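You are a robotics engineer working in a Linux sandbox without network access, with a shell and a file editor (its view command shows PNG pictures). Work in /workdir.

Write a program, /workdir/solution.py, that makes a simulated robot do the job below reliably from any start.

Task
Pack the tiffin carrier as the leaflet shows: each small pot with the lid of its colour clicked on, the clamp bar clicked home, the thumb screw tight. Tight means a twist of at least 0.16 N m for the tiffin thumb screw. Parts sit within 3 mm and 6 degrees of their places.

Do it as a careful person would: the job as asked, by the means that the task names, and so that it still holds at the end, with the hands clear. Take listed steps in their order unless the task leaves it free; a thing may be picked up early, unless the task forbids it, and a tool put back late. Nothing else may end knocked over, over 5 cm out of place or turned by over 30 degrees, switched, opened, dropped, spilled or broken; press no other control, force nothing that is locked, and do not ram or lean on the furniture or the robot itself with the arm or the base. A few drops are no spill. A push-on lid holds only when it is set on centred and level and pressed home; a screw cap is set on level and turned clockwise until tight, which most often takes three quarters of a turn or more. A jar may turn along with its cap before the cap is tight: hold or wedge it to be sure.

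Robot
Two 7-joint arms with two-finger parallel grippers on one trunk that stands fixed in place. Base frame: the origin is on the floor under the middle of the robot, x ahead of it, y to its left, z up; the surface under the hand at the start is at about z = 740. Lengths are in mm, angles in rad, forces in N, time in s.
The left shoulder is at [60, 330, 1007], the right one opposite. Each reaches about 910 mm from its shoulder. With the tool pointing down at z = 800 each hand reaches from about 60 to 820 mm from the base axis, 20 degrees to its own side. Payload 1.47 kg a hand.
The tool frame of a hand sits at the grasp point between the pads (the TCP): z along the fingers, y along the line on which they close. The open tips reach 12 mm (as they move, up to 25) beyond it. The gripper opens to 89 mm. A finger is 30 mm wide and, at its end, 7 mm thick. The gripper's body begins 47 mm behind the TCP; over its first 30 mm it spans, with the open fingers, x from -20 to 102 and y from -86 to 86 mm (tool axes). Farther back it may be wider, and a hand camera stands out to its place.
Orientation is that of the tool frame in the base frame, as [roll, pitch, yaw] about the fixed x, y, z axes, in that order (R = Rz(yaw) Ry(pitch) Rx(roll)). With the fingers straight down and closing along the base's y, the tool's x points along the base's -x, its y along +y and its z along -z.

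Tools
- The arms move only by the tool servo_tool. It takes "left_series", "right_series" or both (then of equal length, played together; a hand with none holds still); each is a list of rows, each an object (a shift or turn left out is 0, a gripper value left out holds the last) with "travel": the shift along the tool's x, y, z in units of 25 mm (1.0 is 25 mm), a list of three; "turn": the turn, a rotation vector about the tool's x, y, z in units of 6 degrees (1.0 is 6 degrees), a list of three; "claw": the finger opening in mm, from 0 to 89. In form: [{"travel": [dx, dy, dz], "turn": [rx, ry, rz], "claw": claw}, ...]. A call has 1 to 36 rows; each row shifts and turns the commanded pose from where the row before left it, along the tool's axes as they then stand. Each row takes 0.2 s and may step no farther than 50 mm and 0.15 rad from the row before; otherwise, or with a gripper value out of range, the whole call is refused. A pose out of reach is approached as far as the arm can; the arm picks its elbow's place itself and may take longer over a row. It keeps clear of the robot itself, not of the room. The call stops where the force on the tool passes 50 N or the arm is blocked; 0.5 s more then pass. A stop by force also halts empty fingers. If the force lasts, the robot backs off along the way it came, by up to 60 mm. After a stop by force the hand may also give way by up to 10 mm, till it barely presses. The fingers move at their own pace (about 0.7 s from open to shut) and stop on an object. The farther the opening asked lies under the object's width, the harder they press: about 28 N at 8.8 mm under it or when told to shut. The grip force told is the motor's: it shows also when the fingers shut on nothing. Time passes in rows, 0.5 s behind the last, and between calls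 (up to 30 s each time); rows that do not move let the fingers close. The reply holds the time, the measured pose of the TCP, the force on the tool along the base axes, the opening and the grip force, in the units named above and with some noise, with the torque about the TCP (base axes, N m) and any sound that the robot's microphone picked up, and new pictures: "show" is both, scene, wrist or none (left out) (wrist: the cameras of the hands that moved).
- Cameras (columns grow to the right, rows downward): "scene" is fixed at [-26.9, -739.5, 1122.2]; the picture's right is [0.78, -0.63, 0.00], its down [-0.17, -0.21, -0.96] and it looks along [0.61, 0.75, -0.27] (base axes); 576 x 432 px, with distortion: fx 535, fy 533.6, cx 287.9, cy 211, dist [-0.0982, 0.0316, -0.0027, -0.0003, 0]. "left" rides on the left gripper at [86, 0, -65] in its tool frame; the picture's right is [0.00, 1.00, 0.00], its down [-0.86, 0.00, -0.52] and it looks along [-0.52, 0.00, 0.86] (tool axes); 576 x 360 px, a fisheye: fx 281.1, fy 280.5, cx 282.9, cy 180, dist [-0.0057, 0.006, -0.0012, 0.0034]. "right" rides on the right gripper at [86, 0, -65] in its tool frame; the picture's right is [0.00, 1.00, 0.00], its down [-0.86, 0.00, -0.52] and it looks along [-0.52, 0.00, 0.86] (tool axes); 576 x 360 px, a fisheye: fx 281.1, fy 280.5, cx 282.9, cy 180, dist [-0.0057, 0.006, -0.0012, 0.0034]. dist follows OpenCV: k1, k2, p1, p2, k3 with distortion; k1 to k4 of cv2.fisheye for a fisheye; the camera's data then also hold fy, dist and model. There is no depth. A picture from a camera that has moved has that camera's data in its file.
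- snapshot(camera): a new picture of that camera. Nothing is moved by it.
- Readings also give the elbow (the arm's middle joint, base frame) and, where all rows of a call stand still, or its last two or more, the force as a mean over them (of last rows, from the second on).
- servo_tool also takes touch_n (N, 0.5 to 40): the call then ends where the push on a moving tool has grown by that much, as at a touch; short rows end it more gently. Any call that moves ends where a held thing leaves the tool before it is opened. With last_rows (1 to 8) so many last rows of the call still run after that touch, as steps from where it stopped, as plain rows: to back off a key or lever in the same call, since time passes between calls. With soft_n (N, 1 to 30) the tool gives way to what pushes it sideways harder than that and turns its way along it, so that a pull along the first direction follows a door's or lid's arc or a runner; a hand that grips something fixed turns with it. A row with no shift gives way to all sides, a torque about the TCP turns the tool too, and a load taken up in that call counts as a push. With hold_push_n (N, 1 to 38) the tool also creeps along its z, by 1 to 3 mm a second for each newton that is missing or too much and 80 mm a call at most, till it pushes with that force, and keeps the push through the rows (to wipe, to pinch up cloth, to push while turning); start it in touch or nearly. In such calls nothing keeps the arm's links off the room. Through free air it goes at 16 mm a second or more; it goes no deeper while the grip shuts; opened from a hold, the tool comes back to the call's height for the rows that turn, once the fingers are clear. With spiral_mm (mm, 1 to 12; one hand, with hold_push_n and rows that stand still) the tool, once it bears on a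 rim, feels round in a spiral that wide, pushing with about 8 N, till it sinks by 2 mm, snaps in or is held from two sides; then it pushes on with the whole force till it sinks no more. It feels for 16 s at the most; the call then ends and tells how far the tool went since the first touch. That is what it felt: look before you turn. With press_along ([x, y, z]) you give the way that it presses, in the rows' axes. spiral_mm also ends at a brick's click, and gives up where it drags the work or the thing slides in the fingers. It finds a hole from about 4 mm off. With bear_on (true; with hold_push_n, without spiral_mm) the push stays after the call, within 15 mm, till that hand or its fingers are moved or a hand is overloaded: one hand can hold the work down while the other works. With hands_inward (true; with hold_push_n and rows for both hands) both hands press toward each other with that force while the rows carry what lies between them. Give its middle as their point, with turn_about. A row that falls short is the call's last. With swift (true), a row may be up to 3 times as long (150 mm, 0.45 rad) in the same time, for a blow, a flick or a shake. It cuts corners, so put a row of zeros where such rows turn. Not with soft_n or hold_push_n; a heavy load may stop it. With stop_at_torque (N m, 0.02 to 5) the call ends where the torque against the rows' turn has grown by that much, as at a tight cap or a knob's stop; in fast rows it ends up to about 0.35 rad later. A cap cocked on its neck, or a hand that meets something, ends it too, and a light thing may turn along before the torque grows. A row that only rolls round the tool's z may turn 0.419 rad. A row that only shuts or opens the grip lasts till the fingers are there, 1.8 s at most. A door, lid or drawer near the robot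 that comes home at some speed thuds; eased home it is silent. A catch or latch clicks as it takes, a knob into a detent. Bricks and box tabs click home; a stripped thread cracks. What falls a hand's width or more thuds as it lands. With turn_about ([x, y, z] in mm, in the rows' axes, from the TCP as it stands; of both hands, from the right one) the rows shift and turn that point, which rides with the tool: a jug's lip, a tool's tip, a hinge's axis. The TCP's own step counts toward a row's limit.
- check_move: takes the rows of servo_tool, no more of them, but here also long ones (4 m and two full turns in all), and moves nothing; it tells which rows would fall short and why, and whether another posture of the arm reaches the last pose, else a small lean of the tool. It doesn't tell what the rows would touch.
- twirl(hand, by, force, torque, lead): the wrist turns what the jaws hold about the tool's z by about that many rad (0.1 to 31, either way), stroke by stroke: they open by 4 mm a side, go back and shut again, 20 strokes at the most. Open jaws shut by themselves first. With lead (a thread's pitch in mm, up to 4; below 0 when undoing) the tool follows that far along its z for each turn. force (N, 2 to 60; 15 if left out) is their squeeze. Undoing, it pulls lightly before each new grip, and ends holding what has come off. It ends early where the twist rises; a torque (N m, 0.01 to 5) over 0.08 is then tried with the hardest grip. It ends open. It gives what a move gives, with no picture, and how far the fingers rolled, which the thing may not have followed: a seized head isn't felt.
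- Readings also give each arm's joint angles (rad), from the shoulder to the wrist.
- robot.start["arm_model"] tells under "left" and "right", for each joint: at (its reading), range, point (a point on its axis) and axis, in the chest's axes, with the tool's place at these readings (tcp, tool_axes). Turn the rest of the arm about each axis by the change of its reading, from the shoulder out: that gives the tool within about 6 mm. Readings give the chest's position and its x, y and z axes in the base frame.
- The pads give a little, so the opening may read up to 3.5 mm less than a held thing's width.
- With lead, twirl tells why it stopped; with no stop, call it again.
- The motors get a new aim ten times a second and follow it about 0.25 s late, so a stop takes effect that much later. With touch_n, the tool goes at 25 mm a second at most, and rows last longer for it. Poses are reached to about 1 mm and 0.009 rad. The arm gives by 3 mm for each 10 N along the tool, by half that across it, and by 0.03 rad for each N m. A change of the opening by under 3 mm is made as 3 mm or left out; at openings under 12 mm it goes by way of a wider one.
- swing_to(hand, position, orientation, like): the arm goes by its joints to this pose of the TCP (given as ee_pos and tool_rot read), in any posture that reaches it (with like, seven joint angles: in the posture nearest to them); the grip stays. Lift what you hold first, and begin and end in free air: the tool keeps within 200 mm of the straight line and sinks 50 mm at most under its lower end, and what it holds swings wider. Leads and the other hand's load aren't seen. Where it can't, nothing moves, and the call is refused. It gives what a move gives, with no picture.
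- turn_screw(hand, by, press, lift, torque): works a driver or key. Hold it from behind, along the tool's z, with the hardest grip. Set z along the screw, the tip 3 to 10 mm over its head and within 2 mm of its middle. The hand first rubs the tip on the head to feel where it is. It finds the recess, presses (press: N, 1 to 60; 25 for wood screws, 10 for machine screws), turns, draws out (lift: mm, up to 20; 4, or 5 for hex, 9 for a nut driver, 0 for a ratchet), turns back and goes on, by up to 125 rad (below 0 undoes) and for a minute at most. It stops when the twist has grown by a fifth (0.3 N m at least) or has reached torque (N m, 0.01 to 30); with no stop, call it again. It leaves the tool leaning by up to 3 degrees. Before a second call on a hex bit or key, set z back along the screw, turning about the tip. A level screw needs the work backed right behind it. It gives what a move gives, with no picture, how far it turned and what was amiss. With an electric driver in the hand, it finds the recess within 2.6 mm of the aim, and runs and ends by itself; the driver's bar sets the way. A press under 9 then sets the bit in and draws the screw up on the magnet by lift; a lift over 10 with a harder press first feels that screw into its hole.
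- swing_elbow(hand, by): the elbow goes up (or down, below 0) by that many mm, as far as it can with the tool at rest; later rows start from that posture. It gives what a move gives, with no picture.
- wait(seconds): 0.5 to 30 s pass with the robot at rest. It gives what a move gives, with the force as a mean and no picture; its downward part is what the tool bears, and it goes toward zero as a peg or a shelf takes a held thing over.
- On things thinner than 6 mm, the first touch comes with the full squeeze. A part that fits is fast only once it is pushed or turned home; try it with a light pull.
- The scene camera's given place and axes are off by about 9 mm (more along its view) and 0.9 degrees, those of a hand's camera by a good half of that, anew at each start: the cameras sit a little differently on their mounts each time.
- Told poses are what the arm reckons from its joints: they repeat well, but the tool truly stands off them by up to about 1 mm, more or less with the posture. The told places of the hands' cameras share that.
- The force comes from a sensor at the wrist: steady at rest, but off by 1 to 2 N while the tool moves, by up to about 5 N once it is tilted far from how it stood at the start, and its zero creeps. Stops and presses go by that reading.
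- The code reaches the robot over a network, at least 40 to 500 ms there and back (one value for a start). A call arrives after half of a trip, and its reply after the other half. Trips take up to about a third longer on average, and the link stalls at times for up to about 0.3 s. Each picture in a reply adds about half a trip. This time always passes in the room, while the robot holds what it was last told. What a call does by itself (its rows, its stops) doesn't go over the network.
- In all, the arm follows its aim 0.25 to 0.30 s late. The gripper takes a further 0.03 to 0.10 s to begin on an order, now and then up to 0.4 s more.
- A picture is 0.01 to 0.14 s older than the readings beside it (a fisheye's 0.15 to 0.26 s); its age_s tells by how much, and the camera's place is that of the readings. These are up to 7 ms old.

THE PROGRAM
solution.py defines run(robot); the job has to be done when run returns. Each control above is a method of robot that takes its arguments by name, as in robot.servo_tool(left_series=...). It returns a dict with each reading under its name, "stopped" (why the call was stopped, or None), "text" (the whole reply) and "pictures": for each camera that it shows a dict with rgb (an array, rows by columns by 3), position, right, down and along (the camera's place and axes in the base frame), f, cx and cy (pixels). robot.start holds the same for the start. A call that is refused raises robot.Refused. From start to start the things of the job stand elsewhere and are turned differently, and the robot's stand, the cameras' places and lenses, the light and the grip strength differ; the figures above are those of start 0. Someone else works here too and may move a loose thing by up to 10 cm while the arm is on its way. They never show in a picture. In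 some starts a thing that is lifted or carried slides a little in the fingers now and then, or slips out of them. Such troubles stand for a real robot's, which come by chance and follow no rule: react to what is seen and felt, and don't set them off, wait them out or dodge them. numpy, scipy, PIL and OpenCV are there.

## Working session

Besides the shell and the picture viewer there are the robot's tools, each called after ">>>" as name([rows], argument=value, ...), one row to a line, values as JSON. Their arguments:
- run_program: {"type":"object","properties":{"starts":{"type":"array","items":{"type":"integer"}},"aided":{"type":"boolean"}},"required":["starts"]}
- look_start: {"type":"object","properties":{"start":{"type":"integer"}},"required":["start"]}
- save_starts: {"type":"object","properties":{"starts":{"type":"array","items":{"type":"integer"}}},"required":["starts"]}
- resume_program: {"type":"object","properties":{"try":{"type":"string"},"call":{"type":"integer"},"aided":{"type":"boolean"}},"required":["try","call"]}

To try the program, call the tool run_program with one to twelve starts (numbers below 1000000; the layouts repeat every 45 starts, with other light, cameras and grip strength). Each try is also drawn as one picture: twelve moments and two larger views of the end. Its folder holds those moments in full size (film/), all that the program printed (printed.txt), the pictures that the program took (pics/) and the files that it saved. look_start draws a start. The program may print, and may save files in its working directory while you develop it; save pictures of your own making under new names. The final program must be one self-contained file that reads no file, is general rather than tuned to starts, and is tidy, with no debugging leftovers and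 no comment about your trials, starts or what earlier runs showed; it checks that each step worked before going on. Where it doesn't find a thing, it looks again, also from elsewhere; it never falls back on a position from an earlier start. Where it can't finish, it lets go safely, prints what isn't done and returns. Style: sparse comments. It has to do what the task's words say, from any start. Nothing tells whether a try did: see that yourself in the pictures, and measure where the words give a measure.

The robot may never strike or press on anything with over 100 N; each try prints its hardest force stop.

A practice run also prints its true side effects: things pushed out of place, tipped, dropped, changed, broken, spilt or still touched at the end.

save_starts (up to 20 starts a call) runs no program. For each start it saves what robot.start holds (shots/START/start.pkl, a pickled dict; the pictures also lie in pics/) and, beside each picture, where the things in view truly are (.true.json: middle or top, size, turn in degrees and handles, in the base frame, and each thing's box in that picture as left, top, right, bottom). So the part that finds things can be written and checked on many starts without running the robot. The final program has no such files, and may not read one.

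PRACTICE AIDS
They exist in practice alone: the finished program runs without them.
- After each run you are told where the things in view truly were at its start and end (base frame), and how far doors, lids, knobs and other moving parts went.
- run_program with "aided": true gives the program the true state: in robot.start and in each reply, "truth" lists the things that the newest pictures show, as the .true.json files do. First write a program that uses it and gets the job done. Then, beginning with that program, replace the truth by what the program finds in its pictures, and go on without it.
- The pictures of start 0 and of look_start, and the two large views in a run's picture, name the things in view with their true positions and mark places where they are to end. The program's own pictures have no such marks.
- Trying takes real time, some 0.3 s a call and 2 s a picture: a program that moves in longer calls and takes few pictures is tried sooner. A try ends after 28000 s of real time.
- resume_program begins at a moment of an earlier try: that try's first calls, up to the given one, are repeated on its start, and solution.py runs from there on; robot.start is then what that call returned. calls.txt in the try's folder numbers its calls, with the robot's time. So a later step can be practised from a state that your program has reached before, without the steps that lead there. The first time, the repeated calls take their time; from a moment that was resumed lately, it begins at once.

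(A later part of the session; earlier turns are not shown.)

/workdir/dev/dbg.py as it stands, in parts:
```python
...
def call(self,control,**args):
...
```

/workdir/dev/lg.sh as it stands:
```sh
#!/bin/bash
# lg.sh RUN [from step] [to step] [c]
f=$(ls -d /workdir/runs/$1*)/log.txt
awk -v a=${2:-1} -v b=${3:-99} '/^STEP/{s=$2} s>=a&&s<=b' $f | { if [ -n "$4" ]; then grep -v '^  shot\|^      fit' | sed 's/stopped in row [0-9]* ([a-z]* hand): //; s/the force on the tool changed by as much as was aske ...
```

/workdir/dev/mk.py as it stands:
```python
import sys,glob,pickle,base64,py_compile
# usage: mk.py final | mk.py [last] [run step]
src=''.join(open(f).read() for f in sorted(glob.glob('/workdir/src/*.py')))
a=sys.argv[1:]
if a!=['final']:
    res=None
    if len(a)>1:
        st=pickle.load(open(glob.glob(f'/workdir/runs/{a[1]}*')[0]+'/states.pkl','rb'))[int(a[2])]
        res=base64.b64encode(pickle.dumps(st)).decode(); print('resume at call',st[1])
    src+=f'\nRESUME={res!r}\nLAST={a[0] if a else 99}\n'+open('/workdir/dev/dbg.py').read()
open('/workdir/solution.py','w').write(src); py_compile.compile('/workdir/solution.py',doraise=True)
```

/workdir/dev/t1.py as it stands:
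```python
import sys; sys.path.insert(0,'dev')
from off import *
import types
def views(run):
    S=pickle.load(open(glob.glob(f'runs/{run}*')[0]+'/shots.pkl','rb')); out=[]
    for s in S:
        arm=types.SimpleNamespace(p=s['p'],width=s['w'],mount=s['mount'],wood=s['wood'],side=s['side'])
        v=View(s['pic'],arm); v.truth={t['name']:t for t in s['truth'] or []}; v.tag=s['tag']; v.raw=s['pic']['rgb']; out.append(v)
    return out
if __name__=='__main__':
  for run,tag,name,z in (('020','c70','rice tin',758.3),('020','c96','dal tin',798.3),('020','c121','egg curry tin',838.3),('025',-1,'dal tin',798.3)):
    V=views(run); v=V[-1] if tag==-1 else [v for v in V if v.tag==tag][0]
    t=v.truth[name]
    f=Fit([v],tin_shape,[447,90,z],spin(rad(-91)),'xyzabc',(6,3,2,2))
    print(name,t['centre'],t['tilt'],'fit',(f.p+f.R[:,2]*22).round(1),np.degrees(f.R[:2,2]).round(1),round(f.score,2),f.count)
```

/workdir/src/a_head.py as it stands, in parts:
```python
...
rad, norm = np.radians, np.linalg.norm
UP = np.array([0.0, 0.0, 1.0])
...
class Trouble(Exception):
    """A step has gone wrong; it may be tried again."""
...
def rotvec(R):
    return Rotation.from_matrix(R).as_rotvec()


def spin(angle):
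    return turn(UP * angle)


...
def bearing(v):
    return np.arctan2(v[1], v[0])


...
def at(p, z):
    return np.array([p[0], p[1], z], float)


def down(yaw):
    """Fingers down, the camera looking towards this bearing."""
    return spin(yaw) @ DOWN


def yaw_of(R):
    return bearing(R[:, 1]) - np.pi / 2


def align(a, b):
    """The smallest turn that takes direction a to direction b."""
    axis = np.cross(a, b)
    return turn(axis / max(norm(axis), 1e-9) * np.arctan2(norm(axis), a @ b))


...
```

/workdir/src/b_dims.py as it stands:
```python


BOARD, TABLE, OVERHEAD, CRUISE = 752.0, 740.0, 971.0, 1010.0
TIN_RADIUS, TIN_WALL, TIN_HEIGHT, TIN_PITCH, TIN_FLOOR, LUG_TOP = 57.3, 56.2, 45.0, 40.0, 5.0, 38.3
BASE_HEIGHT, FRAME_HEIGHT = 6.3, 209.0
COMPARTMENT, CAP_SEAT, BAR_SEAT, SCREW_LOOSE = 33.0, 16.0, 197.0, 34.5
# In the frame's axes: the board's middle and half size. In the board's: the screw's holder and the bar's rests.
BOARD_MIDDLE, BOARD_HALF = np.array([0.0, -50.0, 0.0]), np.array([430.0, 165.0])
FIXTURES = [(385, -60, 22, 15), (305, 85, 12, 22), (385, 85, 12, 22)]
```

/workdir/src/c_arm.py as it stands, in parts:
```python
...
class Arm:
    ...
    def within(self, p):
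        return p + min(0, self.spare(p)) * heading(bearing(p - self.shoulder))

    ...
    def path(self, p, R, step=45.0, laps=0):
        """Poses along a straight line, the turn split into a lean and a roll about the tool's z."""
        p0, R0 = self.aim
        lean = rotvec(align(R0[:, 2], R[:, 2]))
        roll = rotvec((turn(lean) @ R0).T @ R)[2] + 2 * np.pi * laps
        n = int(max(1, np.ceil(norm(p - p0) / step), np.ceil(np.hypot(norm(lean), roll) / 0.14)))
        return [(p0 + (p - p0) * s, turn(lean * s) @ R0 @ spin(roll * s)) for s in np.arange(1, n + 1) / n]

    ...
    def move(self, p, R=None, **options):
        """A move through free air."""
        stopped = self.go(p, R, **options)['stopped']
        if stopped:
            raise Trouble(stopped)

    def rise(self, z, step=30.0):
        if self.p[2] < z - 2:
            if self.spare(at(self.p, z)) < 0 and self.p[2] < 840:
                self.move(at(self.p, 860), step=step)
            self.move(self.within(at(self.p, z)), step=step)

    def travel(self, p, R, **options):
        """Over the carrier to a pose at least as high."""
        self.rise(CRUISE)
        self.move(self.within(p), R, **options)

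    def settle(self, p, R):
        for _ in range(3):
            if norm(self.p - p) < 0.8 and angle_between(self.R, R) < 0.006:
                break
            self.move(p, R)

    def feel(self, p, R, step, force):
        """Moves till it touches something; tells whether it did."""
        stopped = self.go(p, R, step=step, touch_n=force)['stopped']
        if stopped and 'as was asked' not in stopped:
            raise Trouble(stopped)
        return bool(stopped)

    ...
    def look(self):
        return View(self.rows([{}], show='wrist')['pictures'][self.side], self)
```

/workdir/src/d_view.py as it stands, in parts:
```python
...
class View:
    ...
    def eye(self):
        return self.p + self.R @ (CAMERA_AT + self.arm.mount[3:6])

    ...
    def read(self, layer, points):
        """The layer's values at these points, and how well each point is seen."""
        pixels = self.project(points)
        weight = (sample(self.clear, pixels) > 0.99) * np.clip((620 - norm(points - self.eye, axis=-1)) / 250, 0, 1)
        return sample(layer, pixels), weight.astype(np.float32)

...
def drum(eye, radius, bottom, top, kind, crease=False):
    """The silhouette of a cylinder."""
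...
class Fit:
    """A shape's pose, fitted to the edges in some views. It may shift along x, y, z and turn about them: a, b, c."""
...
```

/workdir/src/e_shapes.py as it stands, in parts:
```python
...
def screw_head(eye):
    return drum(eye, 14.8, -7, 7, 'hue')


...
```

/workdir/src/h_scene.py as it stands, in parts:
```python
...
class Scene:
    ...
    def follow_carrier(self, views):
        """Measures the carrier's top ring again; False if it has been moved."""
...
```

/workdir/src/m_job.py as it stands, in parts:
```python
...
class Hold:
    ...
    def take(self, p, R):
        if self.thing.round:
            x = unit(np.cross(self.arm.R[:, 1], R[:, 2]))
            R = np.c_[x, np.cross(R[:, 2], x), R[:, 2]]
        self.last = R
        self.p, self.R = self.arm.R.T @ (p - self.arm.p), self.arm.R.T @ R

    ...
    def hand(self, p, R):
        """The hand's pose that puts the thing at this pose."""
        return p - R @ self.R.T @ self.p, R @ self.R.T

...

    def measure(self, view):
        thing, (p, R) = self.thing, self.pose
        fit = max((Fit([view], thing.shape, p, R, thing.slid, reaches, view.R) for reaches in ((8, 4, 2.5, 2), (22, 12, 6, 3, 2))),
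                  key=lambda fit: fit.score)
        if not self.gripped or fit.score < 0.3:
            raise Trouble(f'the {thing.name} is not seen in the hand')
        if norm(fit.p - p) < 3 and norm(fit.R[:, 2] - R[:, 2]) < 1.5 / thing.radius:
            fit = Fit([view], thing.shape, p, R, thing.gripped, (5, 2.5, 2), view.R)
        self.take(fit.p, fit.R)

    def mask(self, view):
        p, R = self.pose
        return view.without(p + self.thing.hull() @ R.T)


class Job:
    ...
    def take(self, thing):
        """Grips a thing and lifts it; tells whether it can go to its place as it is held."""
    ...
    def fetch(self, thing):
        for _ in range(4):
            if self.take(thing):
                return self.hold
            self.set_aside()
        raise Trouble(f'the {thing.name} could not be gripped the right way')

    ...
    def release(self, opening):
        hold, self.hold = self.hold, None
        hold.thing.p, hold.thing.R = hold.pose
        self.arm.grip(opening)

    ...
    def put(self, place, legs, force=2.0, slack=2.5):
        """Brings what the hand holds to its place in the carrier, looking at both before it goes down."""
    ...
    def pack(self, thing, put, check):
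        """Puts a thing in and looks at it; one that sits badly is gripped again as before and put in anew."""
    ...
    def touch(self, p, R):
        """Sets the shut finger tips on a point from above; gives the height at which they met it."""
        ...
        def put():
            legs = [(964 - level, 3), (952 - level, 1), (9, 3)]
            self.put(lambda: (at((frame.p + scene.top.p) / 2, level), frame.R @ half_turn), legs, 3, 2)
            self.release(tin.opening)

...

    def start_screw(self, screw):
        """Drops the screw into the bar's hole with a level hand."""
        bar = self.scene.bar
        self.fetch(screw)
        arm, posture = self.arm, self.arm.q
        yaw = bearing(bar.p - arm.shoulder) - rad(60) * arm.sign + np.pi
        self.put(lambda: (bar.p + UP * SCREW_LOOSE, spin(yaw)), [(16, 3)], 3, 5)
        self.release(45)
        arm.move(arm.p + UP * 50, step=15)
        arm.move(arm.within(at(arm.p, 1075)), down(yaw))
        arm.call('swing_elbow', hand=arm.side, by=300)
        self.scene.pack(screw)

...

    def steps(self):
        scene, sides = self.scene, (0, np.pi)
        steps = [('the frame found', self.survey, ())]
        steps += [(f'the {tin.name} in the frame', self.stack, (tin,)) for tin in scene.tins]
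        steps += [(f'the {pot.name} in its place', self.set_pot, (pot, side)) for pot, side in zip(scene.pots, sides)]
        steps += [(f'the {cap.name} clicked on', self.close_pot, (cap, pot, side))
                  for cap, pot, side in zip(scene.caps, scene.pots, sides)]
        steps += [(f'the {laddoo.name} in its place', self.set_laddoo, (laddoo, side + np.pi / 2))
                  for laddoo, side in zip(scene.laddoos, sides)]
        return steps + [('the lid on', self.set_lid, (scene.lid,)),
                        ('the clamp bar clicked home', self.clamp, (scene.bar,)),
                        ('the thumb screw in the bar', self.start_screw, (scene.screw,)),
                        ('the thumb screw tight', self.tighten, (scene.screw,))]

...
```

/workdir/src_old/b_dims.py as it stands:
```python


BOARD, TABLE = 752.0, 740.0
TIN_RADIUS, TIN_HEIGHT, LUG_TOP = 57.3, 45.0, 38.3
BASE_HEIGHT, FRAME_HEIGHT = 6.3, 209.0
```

```bash
cd /workdir && cat > dev/u4.py <<'EOF'
import sys,re; sys.path.insert(0,'dev')
from t1 import *
I=[]
for run,tags in (('026_start1',('c386','c392','c398')),('028_start0',('c415','c421','c427','c433'))):
    by={v.tag:v for v in views(run)}
    for t in tags:
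        v=by[t]; c=np.array(v.truth['tiffin thumb screw']['centre'])+UP*12
        I.append((v,c)); print(t,v.R.T@(c-v.p))
def mk(r,h,crease,rs=3.9,tip=-30.5):
    def shape(eye):
        curves=drum(eye,r,-h,h,'hue',crease)
        for points, tangents, kind in drum(eye, rs, tip, -12, 'hue'):
            through = points + (eye - points) * ((-7 - points[:, 2]) / (eye[2] - points[:, 2] + 1e-6))[:, None]
            seen = (points[:, 2] < -12.5) & ((eye[2] < -7) | (norm(through[:, :2], axis=1) > 16))
            if seen.any(): curves.append((points[seen], tangents[seen], kind))
        return curves
    return shape
for r in (14.8,14.5,14.3):
  for h in (7,6.7):
    for crease in (False,True):
        E=[];S=[];G=[]
        for v,c in I:
            R=np.c_[v.R[:,2]*-1,v.R[:,1],v.R[:,0]]; R=align(UP,v.R[:,0])
            f=Fit([v],mk(r,h,crease),c,R,'xyzb',(8,4,2.5,2),v.R); E.append(np.r_[v.R.T@(f.p-c),np.degrees(v.R.T@rotvec(f.R@R.T))[1]]); S.append(f.score)
            g=Fit([v],mk(r,h,crease),c,R,'xy',(5,2.5,2),v.R); G.append(np.r_[v.R.T@(g.p-c),g.score])
        print(r,h,crease,'free',np.mean(E,0),np.std(E,0),np.mean(S).round(2),'xy',np.mean(G,0))
EOF
python3 dev/u4.py
```

```text
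c386 [-5.81 -0.54 16.14]
c392 [-5.26 -0.5  16.32]
c398 [-4.71  0.19 16.45]
c415 [-8.42  0.09 17.46]
c421 [-7.63  0.38 18.53]
c427 [-8.33  0.83 17.77]
c433 [-7.62  0.13 17.67]
14.8 7 False free [-2.11 -0.12  2.48 -0.32] [0.47 0.48 0.4  0.12] 0.92 xy [0.97 0.24 0.   0.52]
14.8 7 True free [-1.69 -0.07  1.86  0.51] [0.44 0.44 0.39 0.16] 0.82 xy [0.46 0.26 0.   0.52]
14.8 6.7 False free [-1.27 -0.12  1.82 -0.02] [0.46 0.48 0.35 0.2 ] 0.91 xy [ 0.79  0.14 -0.    0.62]
14.8 6.7 True free [-1.04 -0.05  1.49  0.39] [0.46 0.45 0.38 0.14] 0.86 xy [ 0.79  0.13 -0.    0.62]
14.5 7 False free [-0.85 -0.11  1.31  0.46] [0.43 0.46 0.46 0.09] 0.89 xy [ 0.72  0.1  -0.    0.68]
14.5 7 True free [-0.51 -0.05  0.84  1.11] [0.44 0.43 0.35 0.14] 0.82 xy [ 0.5   0.1  -0.    0.62]
14.5 6.7 False free [-0.03 -0.09  0.68  0.74] [0.43 0.46 0.39 0.1 ] 0.92 xy [ 0.9   0.05 -0.    0.8 ]
14.5 6.7 True free [ 0.15 -0.04  0.45  1.02] [0.43 0.44 0.37 0.13] 0.87 xy [0.74 0.06 0.   0.72]
14.3 7 False free [-0.01 -0.1   0.57  0.93] [0.41 0.45 0.43 0.12] 0.9 xy [ 0.79  0.05 -0.    0.76]
14.3 7 True free [ 0.29 -0.05  0.14  1.52] [0.45 0.42 0.34 0.14] 0.83 xy [ 0.68  0.05 -0.    0.63]
14.3 6.7 False free [ 0.86 -0.09 -0.14  1.3 ] [0.42 0.45 0.42 0.09] 0.9 xy [ 1.   -0.01 -0.    0.8 ]
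14.3 6.7 True free [ 0.99 -0.05 -0.29  1.47] [0.43 0.43 0.34 0.1 ] 0.87 xy [ 0.89  0.01 -0.    0.66]
```

```bash
cd /workdir && cat > dev/ed.py <<'EOF'
def sub(f,a,b):
    f='/workdir/src/'+f; s=open(f).read(); assert s.count(a)==1,(f,a,s.count(a)); open(f,'w').write(s.replace(a,b))
def span(f,a,b,new):
    f='/workdir/src/'+f; s=open(f).read(); i=s.index(a); j=s.index(b,i+1) if b else len(s); open(f,'w').write(s[:i]+new+s[j:])
EOF
python3 - <<'EOF'
import sys; sys.path.insert(0,'dev')
from ed import *
sub('e_shapes.py',"drum(eye, 14.8, -7, 7, 'hue')","drum(eye, 14.45, -6.7, 6.7, 'hue')")
f='m_job.py'
span(f,"    def measure(self, view):","    def mask(",'''    def measure(self, view):
        """Finds the thing in the hand: about as it was gripped, or else wherever it has slid to."""
        thing, (p, R) = self.thing, self.pose
        fit = max((Fit([view], thing.shape, p, R, thing.slid, reaches, view.R) for reaches in ((8, 4, 2.5, 2), (22, 12, 6, 3, 2))),
                  key=lambda fit: fit.score)
        if not self.gripped or fit.score < 0.3:
            raise Trouble(f'the {thing.name} is not seen in the hand')
        kept = Fit([view], thing.shape, p, R, thing.gripped, (5, 2.5, 2), view.R)
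        close = norm(fit.p - p) < 1.8 and norm(fit.R[:, 2] - R[:, 2]) < 1.5 / thing.radius
        if norm(kept.p - p) < 1.6 and (close or kept.score > 0.8 * fit.score):
            fit = kept
        self.take(fit.p, fit.R)

''')
span(f,"    def start_screw(","    def steps(",'''    def screw_in_bar(self, screw):
        arm, bar = self.arm, self.scene.bar
        arm.travel(at(bar.p, 1050), down(bearing(bar.p - arm.shoulder) + np.pi), claw=50)
        view = arm.look()
        self.scene.follow_carrier([view])
        fit = Fit([view], screw_head, at(bar.p, screw.p[2]))
        if fit.score < 0.4 or norm((fit.p - bar.p)[:2]) > 4:
            raise Trouble(f'the {screw.name} is not seen in the bar')
        screw.take(fit)

    def start_screw(self, screw):
        """Drops the screw into the bar's hole with a level hand."""
        bar = self.scene.bar
        self.fetch(screw)
        arm = self.arm
        yaw = bearing(bar.p - arm.shoulder) - rad(60) * arm.sign + np.pi
        self.put(lambda: (bar.p + UP * SCREW_LOOSE, spin(yaw)), [(16, 3)], 3, 5)
        self.release(45)
        screw.p = bar.p + UP * SCREW_LOOSE
        arm.move(arm.p + UP * 50, step=15)
        arm.move(arm.within(at(arm.p, 1075)), down(yaw))
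        arm.call('swing_elbow', hand=arm.side, by=300)
        self.screw_in_bar(screw)
        self.scene.pack(screw)

    def tighten(self, screw):
        arm, lowest = self.arm, self.scene.bar.p[2] + SCREW_TIGHT
        self.screw_in_bar(screw)
        arm.settle(screw.p + UP * 36, arm.R)
        arm.feel(screw.p + UP * 18, arm.R, 3, 4)
        for calls in range(1, 5):
            stopped = arm.call('twirl', hand=arm.side, by=18, force=15, torque=0.21, lead=1.25)['stopped']
            if stopped:
                break
            arm.move(at(screw.p, max(screw.p[2] - 3.5 * calls, lowest) + 18), down(yaw_of(arm.R)))
        screw.p = at(screw.p, self.touch(at(screw.p, lowest + 11), down(yaw_of(arm.R))) - 7)
        arm.rise(1040, 10)
        if 'twist' not in (stopped or '') or screw.p[2] > lowest + 3:
            raise Trouble(f'the {screw.name} is not tight')

''')
sub('b_dims.py',"BAR_SEAT, SCREW_LOOSE = 33.0, 16.0, 197.0, 34.5","BAR_SEAT, SCREW_LOOSE, SCREW_TIGHT = 33.0, 16.0, 197.0, 34.5, 27.0")
EOF
sed -i "s/^    if control not in ('servo_tool',): log('     TEXT'.*$/    if control=='twirl': log('     TEXT',r['text'].split('right_elbow' if self.side=='right' else 'left_elbow')[-1].replace('\\\\n',' | ')[-200:])/" dev/dbg.py; grep -n TEXT dev/dbg.py; python3 dev/mk.py
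```

```text
19:    if control=='twirl': log('     TEXT',r['text'].split('right_elbow' if self.side=='right' else 'left_elbow')[-1].replace('\n',' | ')[-200:])
```

>>> run_program(starts=[2,3,4,6,7,8], aided=true)

```text
start 2: the program ran to its end; ended at 841 s after 476 calls; force stops 0; side effects: none; picture: runs/029_start2/film.png
truly, at the start (base frame, mm): rice tin middle [496.0, 314.0, 774.0], turned 171.0 degrees; dal tin middle [540.0, 512.0, 774.0], turned -52.0 degrees; egg curry tin middle [329.0, 509.0, 774.0], turned -104.0 degrees; divided tin middle [320.0, 315.0, 774.0], turned -90.0 degrees; chutney pot middle [263.0, 151.0, 764.0], turned 77.0 degrees; laddoo middle [279.0, -231.0, 768.0], turned 27.0 degrees; pickle pot middle [388.0, -117.0, 764.0], turned 96.0 degrees; laddoo middle [439.0, -234.0, 768.0], turned 10.0 degrees; tiffin lid middle [485.0, -40.0, 765.0], turned -90.0 degrees; chutney pot lid middle [375.0, 12.0, 758.0], turned -106.0 degrees; pickle pot lid middle [351.0, 156.0, 758.0], turned 30.0 degrees; tiffin clamp bar middle [485.0, -205.0, 770.0], turned -90.0 degrees; tiffin thumb screw middle [249.0, 63.0, 767.0], turned 108.0 degrees; tiffin frame middle [450.0, 140.0, 856.0], turned -90.0 degrees; tiffin parts board middle [400.0, 140.0, 757.0], turned -90.0 degrees; tiffin leaflet middle [780.0, 62.0, 873.0], turned -105.0 degrees
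truly, at the end (base frame, mm): rice tin middle [449.0, 141.0, 780.0], turned -92.0 degrees; dal tin middle [449.0, 142.0, 820.0], turned -89.0 degrees; egg curry tin middle [449.0, 142.0, 860.0], turned -91.0 degrees; divided tin middle [320.0, 315.0, 774.0], turned -90.0 degrees; chutney pot middle [263.0, 151.0, 764.0], turned 77.0 degrees; laddoo middle [279.0, -231.0, 768.0], turned 27.0 degrees; pickle pot middle [388.0, -117.0, 764.0], turned 96.0 degrees; laddoo middle [439.0, -234.0, 768.0], turned 10.0 degrees; tiffin lid middle [485.0, -40.0, 765.0], turned -90.0 degrees; chutney pot lid middle [375.0, 12.0, 758.0], turned -106.0 degrees; pickle pot lid middle [351.0, 156.0, 758.0], turned 30.0 degrees; tiffin clamp bar middle [485.0, -205.0, 770.0], turned -90.0 degrees; tiffin thumb screw middle [251.0, 64.0, 767.0], turned 18.0 degrees; tiffin frame middle [450.0, 141.0, 856.0], turned -90.0 degrees; tiffin parts board middle [400.0, 140.0, 757.0], turned -90.0 degrees
  !! hunt divided tin
  !! hunt divided tin
  !! hunt divided tin
  !! hunt divided tin
  !! hunt divided tin
  !! hunt divided tin
  !! hunt divided tin
  !! hunt divided tin
  !! hunt divided tin
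  !! hunt divided tin
  !! TROUBLE 205 the divided tin could not be gripped
Trouble: the divided tin could not be gripped
  !! hunt divided tin
  !! hunt divided tin
  !! hunt divided tin
  !! hunt divided tin
  !! hunt divided tin
  !! hunt divided tin
  !! hunt divided tin
  !! hunt divided tin
  !! hunt divided tin
  !! hunt divided tin
  !! TROUBLE 295 the divided tin could not be gripped
Trouble: the divided tin could not be gripped
  !! hunt divided tin
  !! hunt divided tin
  !! hunt divided tin
  !! hunt divided tin
  !! hunt divided tin
  !! hunt divided tin
  !! hunt divided tin
  !! hunt divided tin
  !! hunt divided tin
  !! hunt divided tin
  !! TROUBLE 385 the divided tin could not be gripped
Trouble: the divided tin could not be gripped
  !! hunt divided tin
  !! hunt divided tin
  !! hunt divided tin
  !! hunt divided tin
  !! hunt divided tin
  !! hunt divided tin
  !! hunt divided tin
  !! hunt divided tin
  !! hunt divided tin
  !! hunt divided tin
  !! TROUBLE 475 the divided tin could not be gripped
Trouble: the divided tin could not be gripped
Not done: the divided tin in the frame; the pickle pot in its place; the chutney pot in its place; the pickle pot lid clicked on; the chutney pot lid clicked on; the first laddoo in its place; the second laddoo in its place; the lid on; the clamp bar clicked home; the thumb screw in the bar; the thumb screw tight
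steps done 4 calls 476 shots 196 776s

start 3: the program ran to its end; ended at 997 s after 595 calls; force stops 0; side effects: none; picture: runs/029_start3/film.png
truly, at the start (base frame, mm): rice tin middle [557.0, 250.0, 774.0], turned 79.0 degrees; dal tin middle [500.0, 449.0, 774.0], turned -70.0 degrees; egg curry tin middle [320.0, 440.0, 774.0], turned -90.0 degrees; divided tin middle [296.0, 277.0, 774.0], turned -13.0 degrees; chutney pot middle [405.0, -317.0, 764.0], turned 18.0 degrees; laddoo middle [239.0, -39.0, 768.0], turned 81.0 degrees; pickle pot middle [257.0, -160.0, 764.0], turned -76.0 degrees; laddoo middle [290.0, -407.0, 758.0], turned 101.0 degrees; tiffin lid middle [474.0, -59.0, 765.0], turned 83.0 degrees; chutney pot lid middle [267.0, -285.0, 758.0], turned -168.0 degrees; pickle pot lid middle [400.0, -200.0, 758.0], turned 121.0 degrees; tiffin clamp bar middle [485.0, -255.0, 770.0], turned -90.0 degrees; tiffin thumb screw middle [320.0, -403.0, 754.0], turned 48.0 degrees; tiffin frame middle [450.0, 90.0, 856.0], turned -90.0 degrees; tiffin parts board middle [400.0, 90.0, 757.0], turned -90.0 degrees
truly, at the end (base frame, mm): rice tin middle [451.0, 83.0, 780.0], turned -95.0 degrees; dal tin middle [451.0, 84.0, 820.0], turned -93.0 degrees; egg curry tin middle [450.0, 84.0, 860.0], turned -94.0 degrees; divided tin middle [450.0, 84.0, 900.0], turned -94.0 degrees; chutney pot middle [481.0, 84.0, 895.0], turned 15.0 degrees; laddoo middle [448.0, 52.0, 899.0], turned 118.0 degrees; pickle pot middle [416.0, 86.0, 895.0], turned -98.0 degrees; laddoo middle [452.0, 121.0, 900.0], turned -180.0 degrees; tiffin lid middle [474.0, -59.0, 765.0], turned 83.0 degrees; chutney pot lid middle [481.0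, 84.0, 904.0], turned 179.0 degrees; pickle pot lid middle [416.0, 86.0, 904.0], turned 99.0 degrees; tiffin clamp bar middle [485.0, -255.0, 770.0], turned -90.0 degrees; tiffin thumb screw middle [320.0, -403.0, 754.0], turned 48.0 degrees; tiffin frame middle [451.0, 82.0, 856.0], turned -94.0 degrees; tiffin parts board middle [400.0, 90.0, 757.0], turned -90.0 degrees
  !! TROUBLE 323 the second laddoo is not seen in its place
Trouble: the second laddoo is not seen in its place
  !! TROUBLE 413 the second laddoo could not be gripped
Trouble: the second laddoo could not be gripped
  !! TROUBLE 503 the second laddoo could not be gripped
Trouble: the second laddoo could not be gripped
  !! TROUBLE 593 the second laddoo could not be gripped
Trouble: the second laddoo could not be gripped
Not done: the second laddoo in its place; the lid on; the clamp bar clicked home; the thumb screw in the bar; the thumb screw tight
steps done 10 calls 595 shots 169 1165s

start 4: the program ran to its end; ended at 1085 s after 541 calls; force stops 0; side effects: none; picture: runs/029_start4/film.png
truly, at the start (base frame, mm): rice tin middle [589.0, 241.0, 774.0], turned 171.0 degrees; dal tin middle [646.0, 423.0, 774.0], turned 12.0 degrees; egg curry tin middle [469.0, 506.0, 774.0], turned -76.0 degrees; divided tin middle [420.0, 265.0, 774.0], turned -90.0 degrees; chutney pot middle [353.0, 147.0, 764.0], turned -76.0 degrees; laddoo middle [345.0, -70.0, 768.0], turned -101.0 degrees; pickle pot middle [416.0, 109.0, 764.0], turned 42.0 degrees; laddoo middle [532.0, -282.0, 768.0], turned -94.0 degrees; tiffin lid middle [660.0, -91.0, 765.0], turned 116.0 degrees; chutney pot lid middle [391.0, -320.0, 758.0], turned -177.0 degrees; pickle pot lid middle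 [491.0, -112.0, 758.0], turned -120.0 degrees; tiffin clamp bar middle [585.0, -255.0, 770.0], turned -90.0 degrees; tiffin thumb screw middle [411.0, -61.0, 767.0], turned 127.0 degrees; tiffin frame middle [550.0, 90.0, 856.0], turned -90.0 degrees; tiffin parts board middle [500.0, 90.0, 757.0], turned -90.0 degrees
truly, at the end (base frame, mm): rice tin middle [551.0, 89.0, 780.0], turned -91.0 degrees; dal tin middle [550.0, 90.0, 820.0], turned 88.0 degrees; egg curry tin middle [550.0, 90.0, 860.0], turned 89.0 degrees; divided tin middle [550.0, 91.0, 900.0], turned -90.0 degrees; laddoo middle [549.0, 127.0, 899.0], turned 14.0 degrees; laddoo middle [550.0, 56.0, 899.0], turned 88.0 degrees; tiffin lid middle [660.0, -91.0, 765.0], turned 116.0 degrees; chutney pot lid middle [584.0, 99.0, 904.0], turned 179.0 degrees; pickle pot lid middle [516.0, 98.0, 904.0], turned -131.0 degrees; tiffin clamp bar middle [585.0, -255.0, 770.0], turned -90.0 degrees; tiffin thumb screw middle [413.0, -60.0, 767.0], turned 38.0 degrees
  !! TROUBLE 177 stopped in row 6 (right hand): the held thing left the tool; the commanded pose is now the measured 
Trouble: stopped in row 6 (right hand): the held thing left the tool; the commanded pose is now the measured one
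  !! TROUBLE 301 the first laddoo does not sit in its place
Trouble: the first laddoo does not sit in its place
  !! set_aside
  !! TROUBLE 414 the second laddoo does not go into its place
Trouble: the second laddoo does not go into its place
  !! set_aside
  !! TROUBLE 473 the second laddoo does not go into its place
Trouble: the second laddoo does not go into its place
  !! set_aside
  !! TROUBLE 527 stopped in row 2 (left hand): the held thing left the tool; the commanded pose is now the measured o
Trouble: stopped in row 2 (left hand): the held thing left the tool; the commanded pose is now the measured one
Trouble: row 1 steps farther than a row can; nothing moved
Not done: the second laddoo in its place; the lid on; the clamp bar clicked home; the thumb screw in the bar; the thumb screw tight
steps done 10 calls 540 shots 125 1266s

start 6: the program ran to its end; ended at 1009 s after 484 calls; force stops 0; side effects: none; picture: runs/029_start6/film.png
truly, at the start (base frame, mm): rice tin middle [621.0, 162.0, 774.0], turned -174.0 degrees; dal tin middle [602.0, 371.0, 774.0], turned -40.0 degrees; egg curry tin middle [357.0, 369.0, 774.0], turned -100.0 degrees; divided tin middle [370.0, 165.0, 774.0], turned -90.0 degrees; chutney pot middle [326.0, 14.0, 764.0], turned -76.0 degrees; laddoo middle [432.0, -152.0, 768.0], turned 119.0 degrees; pickle pot middle [341.0, -102.0, 764.0], turned -118.0 degrees; laddoo middle [361.0, -287.0, 768.0], turned -99.0 degrees; tiffin lid middle [565.0, -192.0, 765.0], turned 146.0 degrees; chutney pot lid middle [323.0, -212.0, 758.0], turned -120.0 degrees; pickle pot lid middle [434.0, -244.0, 758.0], turned 13.0 degrees; tiffin clamp bar middle [535.0, -355.0, 770.0], turned -90.0 degrees; tiffin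 thumb screw middle [304.0, -417.0, 767.0], turned 53.0 degrees; tiffin frame middle [500.0, -10.0, 856.0], turned -90.0 degrees; tiffin parts board middle [450.0, -10.0, 757.0], turned -90.0 degrees
truly, at the end (base frame, mm): rice tin middle [501.0, 24.0, 780.0], turned 85.0 degrees; dal tin middle [501.0, 23.0, 820.0], turned -95.0 degrees; egg curry tin middle [501.0, 23.0, 860.0], turned 84.0 degrees; divided tin middle [502.0, 23.0, 900.0], turned -95.0 degrees; laddoo middle [499.0, -14.0, 899.0], turned -174.0 degrees; laddoo middle [361.0, -287.0, 768.0], turned -99.0 degrees; tiffin lid middle [565.0, -192.0, 765.0], turned 146.0 degrees; chutney pot lid middle [535.0, 22.0, 904.0], turned -144.0 degrees; pickle pot lid middle [467.0, 25.0, 904.0], turned 9.0 degrees; tiffin clamp bar middle [535.0, -355.0, 770.0], turned -90.0 degrees; tiffin thumb screw middle [306.0, -415.0, 767.0], turned 34.0 degrees
  !! set_aside
  !! TROUBLE 327 the first laddoo does not sit in its place
Trouble: the first laddoo does not sit in its place
  !! TROUBLE 417 the first laddoo could not be gripped
Trouble: the first laddoo could not be gripped
  !! set_aside
  !! hunt first laddoo
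  !! TROUBLE 481 the first laddoo is not found
Trouble: the first laddoo is not found
  !! TROUBLE 482 stopped in row 12 (left hand): the arm was blocked (forearm on something outside); the commanded pos
Trouble: stopped in row 12 (left hand): the arm was blocked (forearm on something outside); the commanded pose is now the measured one
Not done: the first laddoo in its place; the second laddoo in its place; the lid on; the clamp bar clicked home; the thumb screw in the bar; the thumb screw tight
  !! TROUBLE 483 stopped in row 1 (left hand): the arm was blocked (forearm on something outside); the commanded pose
Trouble: stopped in row 1 (left hand): the arm was blocked (forearm on something outside); the commanded pose is now the measured one
steps done 9 calls 484 shots 134 1107s

start 7: the program ran to its end; ended at 1070 s after 428 calls; force stops 0; side effects: none; picture: runs/029_start7/film.png
truly, at the start (base frame, mm): rice tin middle [635.0, 215.0, 774.0], turned -90.0 degrees; dal tin middle [668.0, 401.0, 774.0], turned 155.0 degrees; egg curry tin middle [475.0, 423.0, 774.0], turned -107.0 degrees; divided tin middle [470.0, 215.0, 774.0], turned -90.0 degrees; chutney pot middle [425.0, 85.0, 764.0], turned -138.0 degrees; laddoo middle [410.0, -349.0, 768.0], turned -168.0 degrees; pickle pot middle [537.0, -80.0, 764.0], turned -25.0 degrees; laddoo middle [568.0, -170.0, 768.0], turned 31.0 degrees; tiffin lid middle [689.0, -129.0, 765.0], turned -35.0 degrees; chutney pot lid middle [395.0, -211.0, 758.0], turned 32.0 degrees; pickle pot lid middle [492.0, 49.0, 758.0], turned -87.0 degrees; tiffin clamp bar middle [635.0, -305.0, 770.0], turned -90.0 degrees; tiffin thumb screw middle [458.0, -276.0, 767.0], turned -125.0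 degrees; tiffin frame middle [600.0, 40.0, 856.0], turned -90.0 degrees; tiffin parts board middle [550.0, 40.0, 757.0], turned -90.0 degrees
truly, at the end (base frame, mm): rice tin middle [601.0, 43.0, 780.0], turned 88.0 degrees; dal tin middle [601.0, 43.0, 820.0], turned 89.0 degrees; egg curry tin middle [601.0, 43.0, 860.0], turned -91.0 degrees; divided tin middle [601.0, 42.0, 900.0], turned -91.0 degrees; chutney pot middle [632.0, 41.0, 895.0], turned -177.0 degrees; laddoo middle [599.0, 9.0, 899.0], turned -79.0 degrees; pickle pot middle [565.0, 41.0, 895.0], turned -35.0 degrees; laddoo middle [602.0, 76.0, 899.0], turned 109.0 degrees; tiffin lid middle [601.0, 43.0, 931.0], turned -37.0 degrees; chutney pot lid middle [632.0, 41.0, 904.0], turned 12.0 degrees; tiffin clamp bar middle [600.0, 41.0, 957.0], turned -92.0 degrees; tiffin thumb screw middle [600.0, 41.0, 964.0], turned -70.0 degrees
  !! set_aside
steps done 15 calls 428 shots 98 1204s

start 8: the program ran to its end; ended at 1076 s after 422 calls; force stops 0; side effects: none; picture: runs/029_start8/film.png
truly, at the start (base frame, mm): rice tin middle [527.0, 309.0, 774.0], turned 69.0 degrees; dal tin middle [552.0, 552.0, 774.0], turned 177.0 degrees; egg curry tin middle [363.0, 532.0, 774.0], turned -128.0 degrees; divided tin middle [331.0, 307.0, 774.0], turned 16.0 degrees; chutney pot middle [396.0, 13.0, 764.0], turned -5.0 degrees; laddoo middle [385.0, -76.0, 768.0], turned -32.0 degrees; pickle pot middle [286.0, -81.0, 764.0], turned 24.0 degrees; laddoo middle [308.0, 72.0, 768.0], turned -46.0 degrees; tiffin lid middle [559.0, -22.0, 765.0], turned -151.0 degrees; chutney pot lid middle [340.0, 170.0, 758.0], turned 29.0 degrees; pickle pot lid middle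 [283.0, -216.0, 758.0], turned -34.0 degrees; tiffin clamp bar middle [485.0, -205.0, 770.0], turned -90.0 degrees; tiffin thumb screw middle [440.0, -254.0, 767.0], turned -27.0 degrees; tiffin frame middle [450.0, 140.0, 856.0], turned -90.0 degrees; tiffin parts board middle [400.0, 140.0, 757.0], turned -90.0 degrees; tiffin leaflet middle [784.0, 107.0, 873.0], turned -96.0 degrees
truly, at the end (base frame, mm): rice tin middle [451.0, 138.0, 780.0], turned -94.0 degrees; dal tin middle [451.0, 139.0, 820.0], turned 86.0 degrees; egg curry tin middle [450.0, 139.0, 860.0], turned -94.0 degrees; divided tin middle [450.0, 139.0, 900.0], turned 85.0 degrees; laddoo middle [453.0, 172.0, 899.0], turned 23.0 degrees; pickle pot middle [418.0, 140.0, 895.0], turned -11.0 degrees; laddoo middle [447.0, 106.0, 899.0], turned -20.0 degrees; tiffin lid middle [450.0, 139.0, 931.0], turned 157.0 degrees; pickle pot lid middle [418.0, 140.0, 904.0], turned -59.0 degrees; tiffin clamp bar middle [450.0, 139.0, 957.0], turned -94.0 degrees; tiffin thumb screw middle [450.0, 139.0, 964.0], turned -56.0 degrees; tiffin frame middle [450.0, 139.0, 856.0], turned -94.0 degrees; tiffin parts board middle [400.0, 140.0, 757.0], turned -90.0 degrees
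  !! set_aside
  !! TROUBLE 325 stopped in row 1 (right hand): the held thing left the tool; the commanded pose is now the measured 
Trouble: stopped in row 1 (right hand): the held thing left the tool; the commanded pose is now the measured one
steps done 15 calls 422 shots 96 1216s
```

```bash
cd /workdir; dev/lg.sh 029_start2 4 4 c | head -24 | cut -c1-170; echo; dev/lg.sh 029_start3 9 10 c | head -90 | cut -c1-160 | grep -v "grasp\| n[0-9]* p " | head -50
```

```text
STEP 4 the divided tin in the frame
 grasp divided tin [264. 315.3 805.6] yaw 90 lean 0 True room 35.5
 c116 l n12 p [ 263.2 315.2 1010.6] yaw 90 lean 0 F [ 0.1 0.2 -0.2] w 19.9 0.0 q7 -1.3 
 c117 l n1 {'show': 'wrist'} p [ 263.4 315. 1010.7] yaw 90 lean 0 F [-0.1 0.3 -0.2] w 19.9 0.1 q7 -1.3 
 take divided tin [320.2 316.3 752. ] err [0.2 1.3 0.5] dyaw 0.0 tilt 0/0 sc 0.84 n 192
 grasp divided tin [264. 316.2 805.6] yaw 90 lean 0 True room 35.5
 c118 l n3 p [263.6 316. 901. ] yaw 90 lean 0 F [ 0.1 0.3 -0.1] w 19.9 0.1 q7 -1.3 
 c119 l n1 {'show': 'wrist'} p [263.6 316.1 901.1] yaw 90 lean 0 F [-0.1 0.4 0. ] w 19.9 0.1 q7 -1.3 
 take divided tin [320.3 316. 752. ] err [0.3 1. 0.5] dyaw -0.7 tilt 0/0 sc 0.71 n 358
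 grasp divided tin [264.1 316.7 805.6] yaw 89 lean 0 True room 35.5
 c120 l n2 p [263.7 316.6 843.3] yaw 89 lean 0 F [-0.3 0.4 0. ] w 19.9 0.0 q7 -1.3 
 c121 l n1 {'show': 'wrist'} p [263.8 316.5 843.4] yaw 89 lean 0 F [-0.2 0.3 0. ] w 19.9 0.0 q7 -1.3 
 NOT THERE divided tin [320.3 316. 752. ] err [0.3 1. 0.5] dyaw -0.7 tilt 0/0
 search ['divided tin'] missing ['divided tin']
 !! hunt divided tin
 c122 l n6 p [ 263.6 316.4 1010.1] yaw 89 lean 0 F [ 0.2 0.3 -0.2] w 19.9 0.0 q7 -1.3 
 c123 l n11 p [ 311. 316.1 1029.7] yaw 177 lean 0 F [-0.2 0.5 -0.1] w 88.8 0.1 q7 -0.1 
 c124 l n1 {'show': 'wrist'} p [ 310.8 316.2 1029.5] yaw 177 lean 0 F [-0.4 0.2 0. ] w 88.8 0.0 q7 -0.1 
 take divided tin [319.9 315.8 752. ] err [-0.1 0.8 0.5] dyaw -0.3 tilt 0/0 sc 0.94 n 192
 search ['divided tin'] missing []
 grasp divided tin [263.7 316. 805.6] yaw 90 lean 0 True room 35.5
 c125 l n11 p [ 263.7 316.7 1009.8] yaw 90 lean 0 F [ 0.2 0.2 -0.3] w 20.4 0.1 q7 -1.3 
 c126 l n1 {'show': 'wrist'} p [ 263.9 316.6 1010. ] yaw 90 lean 0 F [ 0. 0. -0.2] w 20.4 0.1 q7 -1.3 
 take divided tin [320.4 316.2 752. ] err [0.4 1.2 0.5] dyaw -0.0 tilt 0/0 sc 0.86 n 192

STEP 9 the first laddoo in its place
 c284 r n1 {'show': 'wrist'} p [ 237.3 -38.3 1010.1] yaw -130 lean 0 F [ 0.2 -0.5 -0.2] w 44.0 0.1 q7 0.3 
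 take first laddoo [238. -38.7 752. ] err [-1. 0.3 0. ] dyaw 0.0 tilt 0/0 sc 1.00 n 70
 c286 r n1 {'show': 'wrist'} p [237.7 -39.1 884.8] yaw -130 lean 0 F [ 0. -0.4 -0.1] w 44.0 0.1 q7 0.3 
 take first laddoo [238.2 -38.8 752. ] err [-0.8 0.2 0. ] dyaw 0.0 tilt 0/0 sc 1.00 n 140
 c288 r n1 {'show': 'wrist'} p [238. -38.9 827.4] yaw -130 lean 0 F [ 0. -0.3 -0.1] w 44.0 0.0 q7 0.2 
 take first laddoo [238.5 -38.9 752. ] err [-0.5 0.1 0. ] dyaw 0.0 tilt 0/0 sc 0.94 n 209
 c290 r n9 {'touch_n': 5} p [238.4 -38.9 788.6] yaw -130 lean 0 F [-0.1 -0.3 0. ] w 44.0 0.0 q7 0.2 
 c295 r n1 {'show': 'wrist'} p [ 448.7 58. 1007.9] yaw -88 lean 0 F [ 0. -0.4 -0.3] w 32.7 5.3 q7 -0.9 
 hold first laddoo [-0.1 -0.1 36.7] ax [-0. 0.] [448.6 57.9 971.2] err [-0.4 -0.1 0.2] dyaw 0.0 tilt 0/0
 carrier True divided tin [447.6 91. 878.3] err [-0.4 -1. 0.8] dyaw 0.3 tilt 0/0
 c296 r n13 {'touch_n': 3.5} p [448.7 57.7 968.9] yaw -88 lean 0 F [ 0. -0.5 -0.1] w 32.7 5.6 q7 -1.0 
 c297 r n23 {'touch_n': 3.0} p [448.9 57.6 923.4] yaw -88 lean 0 F [ 0. -0.4 -0.3] w 32.7 5.3 q7 -1.0 
 c298 r n16 {'touch_n': 2.0} p [449.5 57.8 919.9] yaw -88 lean 0 F [ 0.4 -0.4 0.4] w 32.1 15.9 q7 -1.0 TOUCH
 lower True want [448.9 57.1 883.3] got [449.4 57.7 883.2]
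 c302 r n1 {'show': 'wrist'} p [406.3 90.9 994.2] yaw -180 lean 0 F [ 0.3 -0.6 -0.4] w 69.7 0.0 q7 0.7 
 carrier True divided tin [447.5 91.4 878.3] err [-0.5 0.4 0.8] dyaw 0.3 tilt 0/0
 take first laddoo [448.6 58.2 883.3] err [-0.4 0.2 0.3] dyaw 0.0 tilt 0/0 sc 0.78 n 69
 compartment True [-0.2 -0.2 0. ] [448.6 58.2 883.3] err [-0.4 0.2 0.3] dyaw 0.0 tilt 0/0
DONE 9 call 302 35s [448.6 58.2 883.3] err [-0.4 0.2 0.3] dyaw 0.0 tilt 0/0
STEP 10 the second laddoo in its place
 c305 r n1 {'show': 'wrist'} p [ 288.8 -408.8 1009.9] yaw -170 lean 0 F [ 0.2 -0.4 -0.3] w 44.8 0.1 q7 0.4 
 take second laddoo [ 289.7 -406.8 740. ] err [-0.3 0.2 -2. ] dyaw 0.0 tilt 0/45 sc 1.00 n 70
 c307 r n1 {'show': 'wrist'} p [ 289. -406.4 873.2] yaw -170 lean 0 F [ 0.3 -0.6 -0.1] w 44.8 0.0 q7 0.4 
 take second laddoo [ 289.3 -406.9 740. ] err [-0.7 0.1 -2. ] dyaw 0.0 tilt 0/45 sc 0.84 n 140
 c309 r n1 {'show': 'wrist'} p [ 289.3 -407.1 815.5] yaw -170 lean 0 F [ 0.2 -0.7 0.1] w 44.8 0.1 q7 0.4 
 take second laddoo [ 289.2 -407.2 740. ] err [-0.8 -0.2 -2. ] dyaw 0.0 tilt 0/45 sc 0.75 n 209
 c311 r n8 {'touch_n': 5} p [ 288.7 -407.5 776.8] yaw -170 lean 0 F [ 0. -0.5 0.2] w 44.8 0.1 q7 0.4 
 c316 r n1 {'show': 'wrist'} p [ 445.1 125.7 1007.7] yaw -88 lean 0 F [ 0. -0.6 -0.2] w 32.1 4.6 q7 -0.8 
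 hold second laddoo [-0.2 -0.5 37. ] ax [-0. 0.1] [444.6 125.5 970.7] err [-0.4 -1.5 -1.3] dyaw 0.0 tilt 0/45
 carrier True divided tin [447.5 91.1 878.3] err [-0.5 0.1 0.8] dyaw 0.3 tilt 0/0
 c317 r n13 {'touch_n': 3.5} p [445.7 125.9 968.4] yaw -88 lean 0 F [ 0.1 -0.6 -0.3] w 32.1 5.3 q7 -0.8 
 c318 r n23 {'touch_n': 3.0} p [445.7 125.6 924.7] yaw -88 lean 0 F [ 0.2 -0.8 -0.3] w 32.1 5.9 q7 -0.9 
 c319 r n16 {'touch_n': 2.0} p [445.9 125.7 919.9] yaw -88 lean 0 F [ 0.1 -0.6 0.6] w 32.1 5.4 q7 -0.9 TOUCH
 lower True want [446.1 125.5 883.3] got [445.4 125.5 882.9]
 c323 r n1 {'show': 'wrist'} p [406.9 90.4 995.3] yaw -180 lean 0 F [ 0.3 -0.6 -0.1] w 69.7 0.1 q7 0.8 
 carrier True divided tin [447. 91.9 878.3] err [-0. -0.1 0.8] dyaw 0.3 tilt 0/0
 !! TROUBLE 323 the second laddoo is not seen in its place
STEP 10 the second laddoo in its place
 c326 r n1 {'show': 'wrist'} p [ 445.2 128.4 1009.6] yaw -90 lean 0 F [-0.1 -0.6 -0.2] w 44.3 0.0 q7 -0.8 
 c328 r n1 {'show': 'wrist'} p [ 445.4 127.6 1019.2] yaw -90 lean 30 F [ 0.1 -0.9 0.2] w 44.3 0.0 q7 -1.1 
 c330 r n1 {'show': 'wrist'} p [444.8 127.7 962.4] yaw -90 lean 30 F [ 0. -0.6 0.2] w 44.3 0.0 q7 -1.2 
 c332 r n8 {'touch_n': 5} p [446.2 127.9 943. ] yaw -90 lean 30 F [ 0.7 -1.7 0.8] w 44.3 0.1 q7 -1.3 TOUCH
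 c335 r n1 {'show': 'wrist'} p [ 445. 128.1 1010.6] yaw 90 lean 0 F [ 0.2 -0.6 0.1] w 44.3 0.2 q7 2.2 
 c337 r n1 {'show': 'wrist'} p [ 445.4 128.4 1019.5] yaw 90 lean 30 F [ 0.3 -0.9 0.2] w 44.3 0.0 q7 2.0 
```

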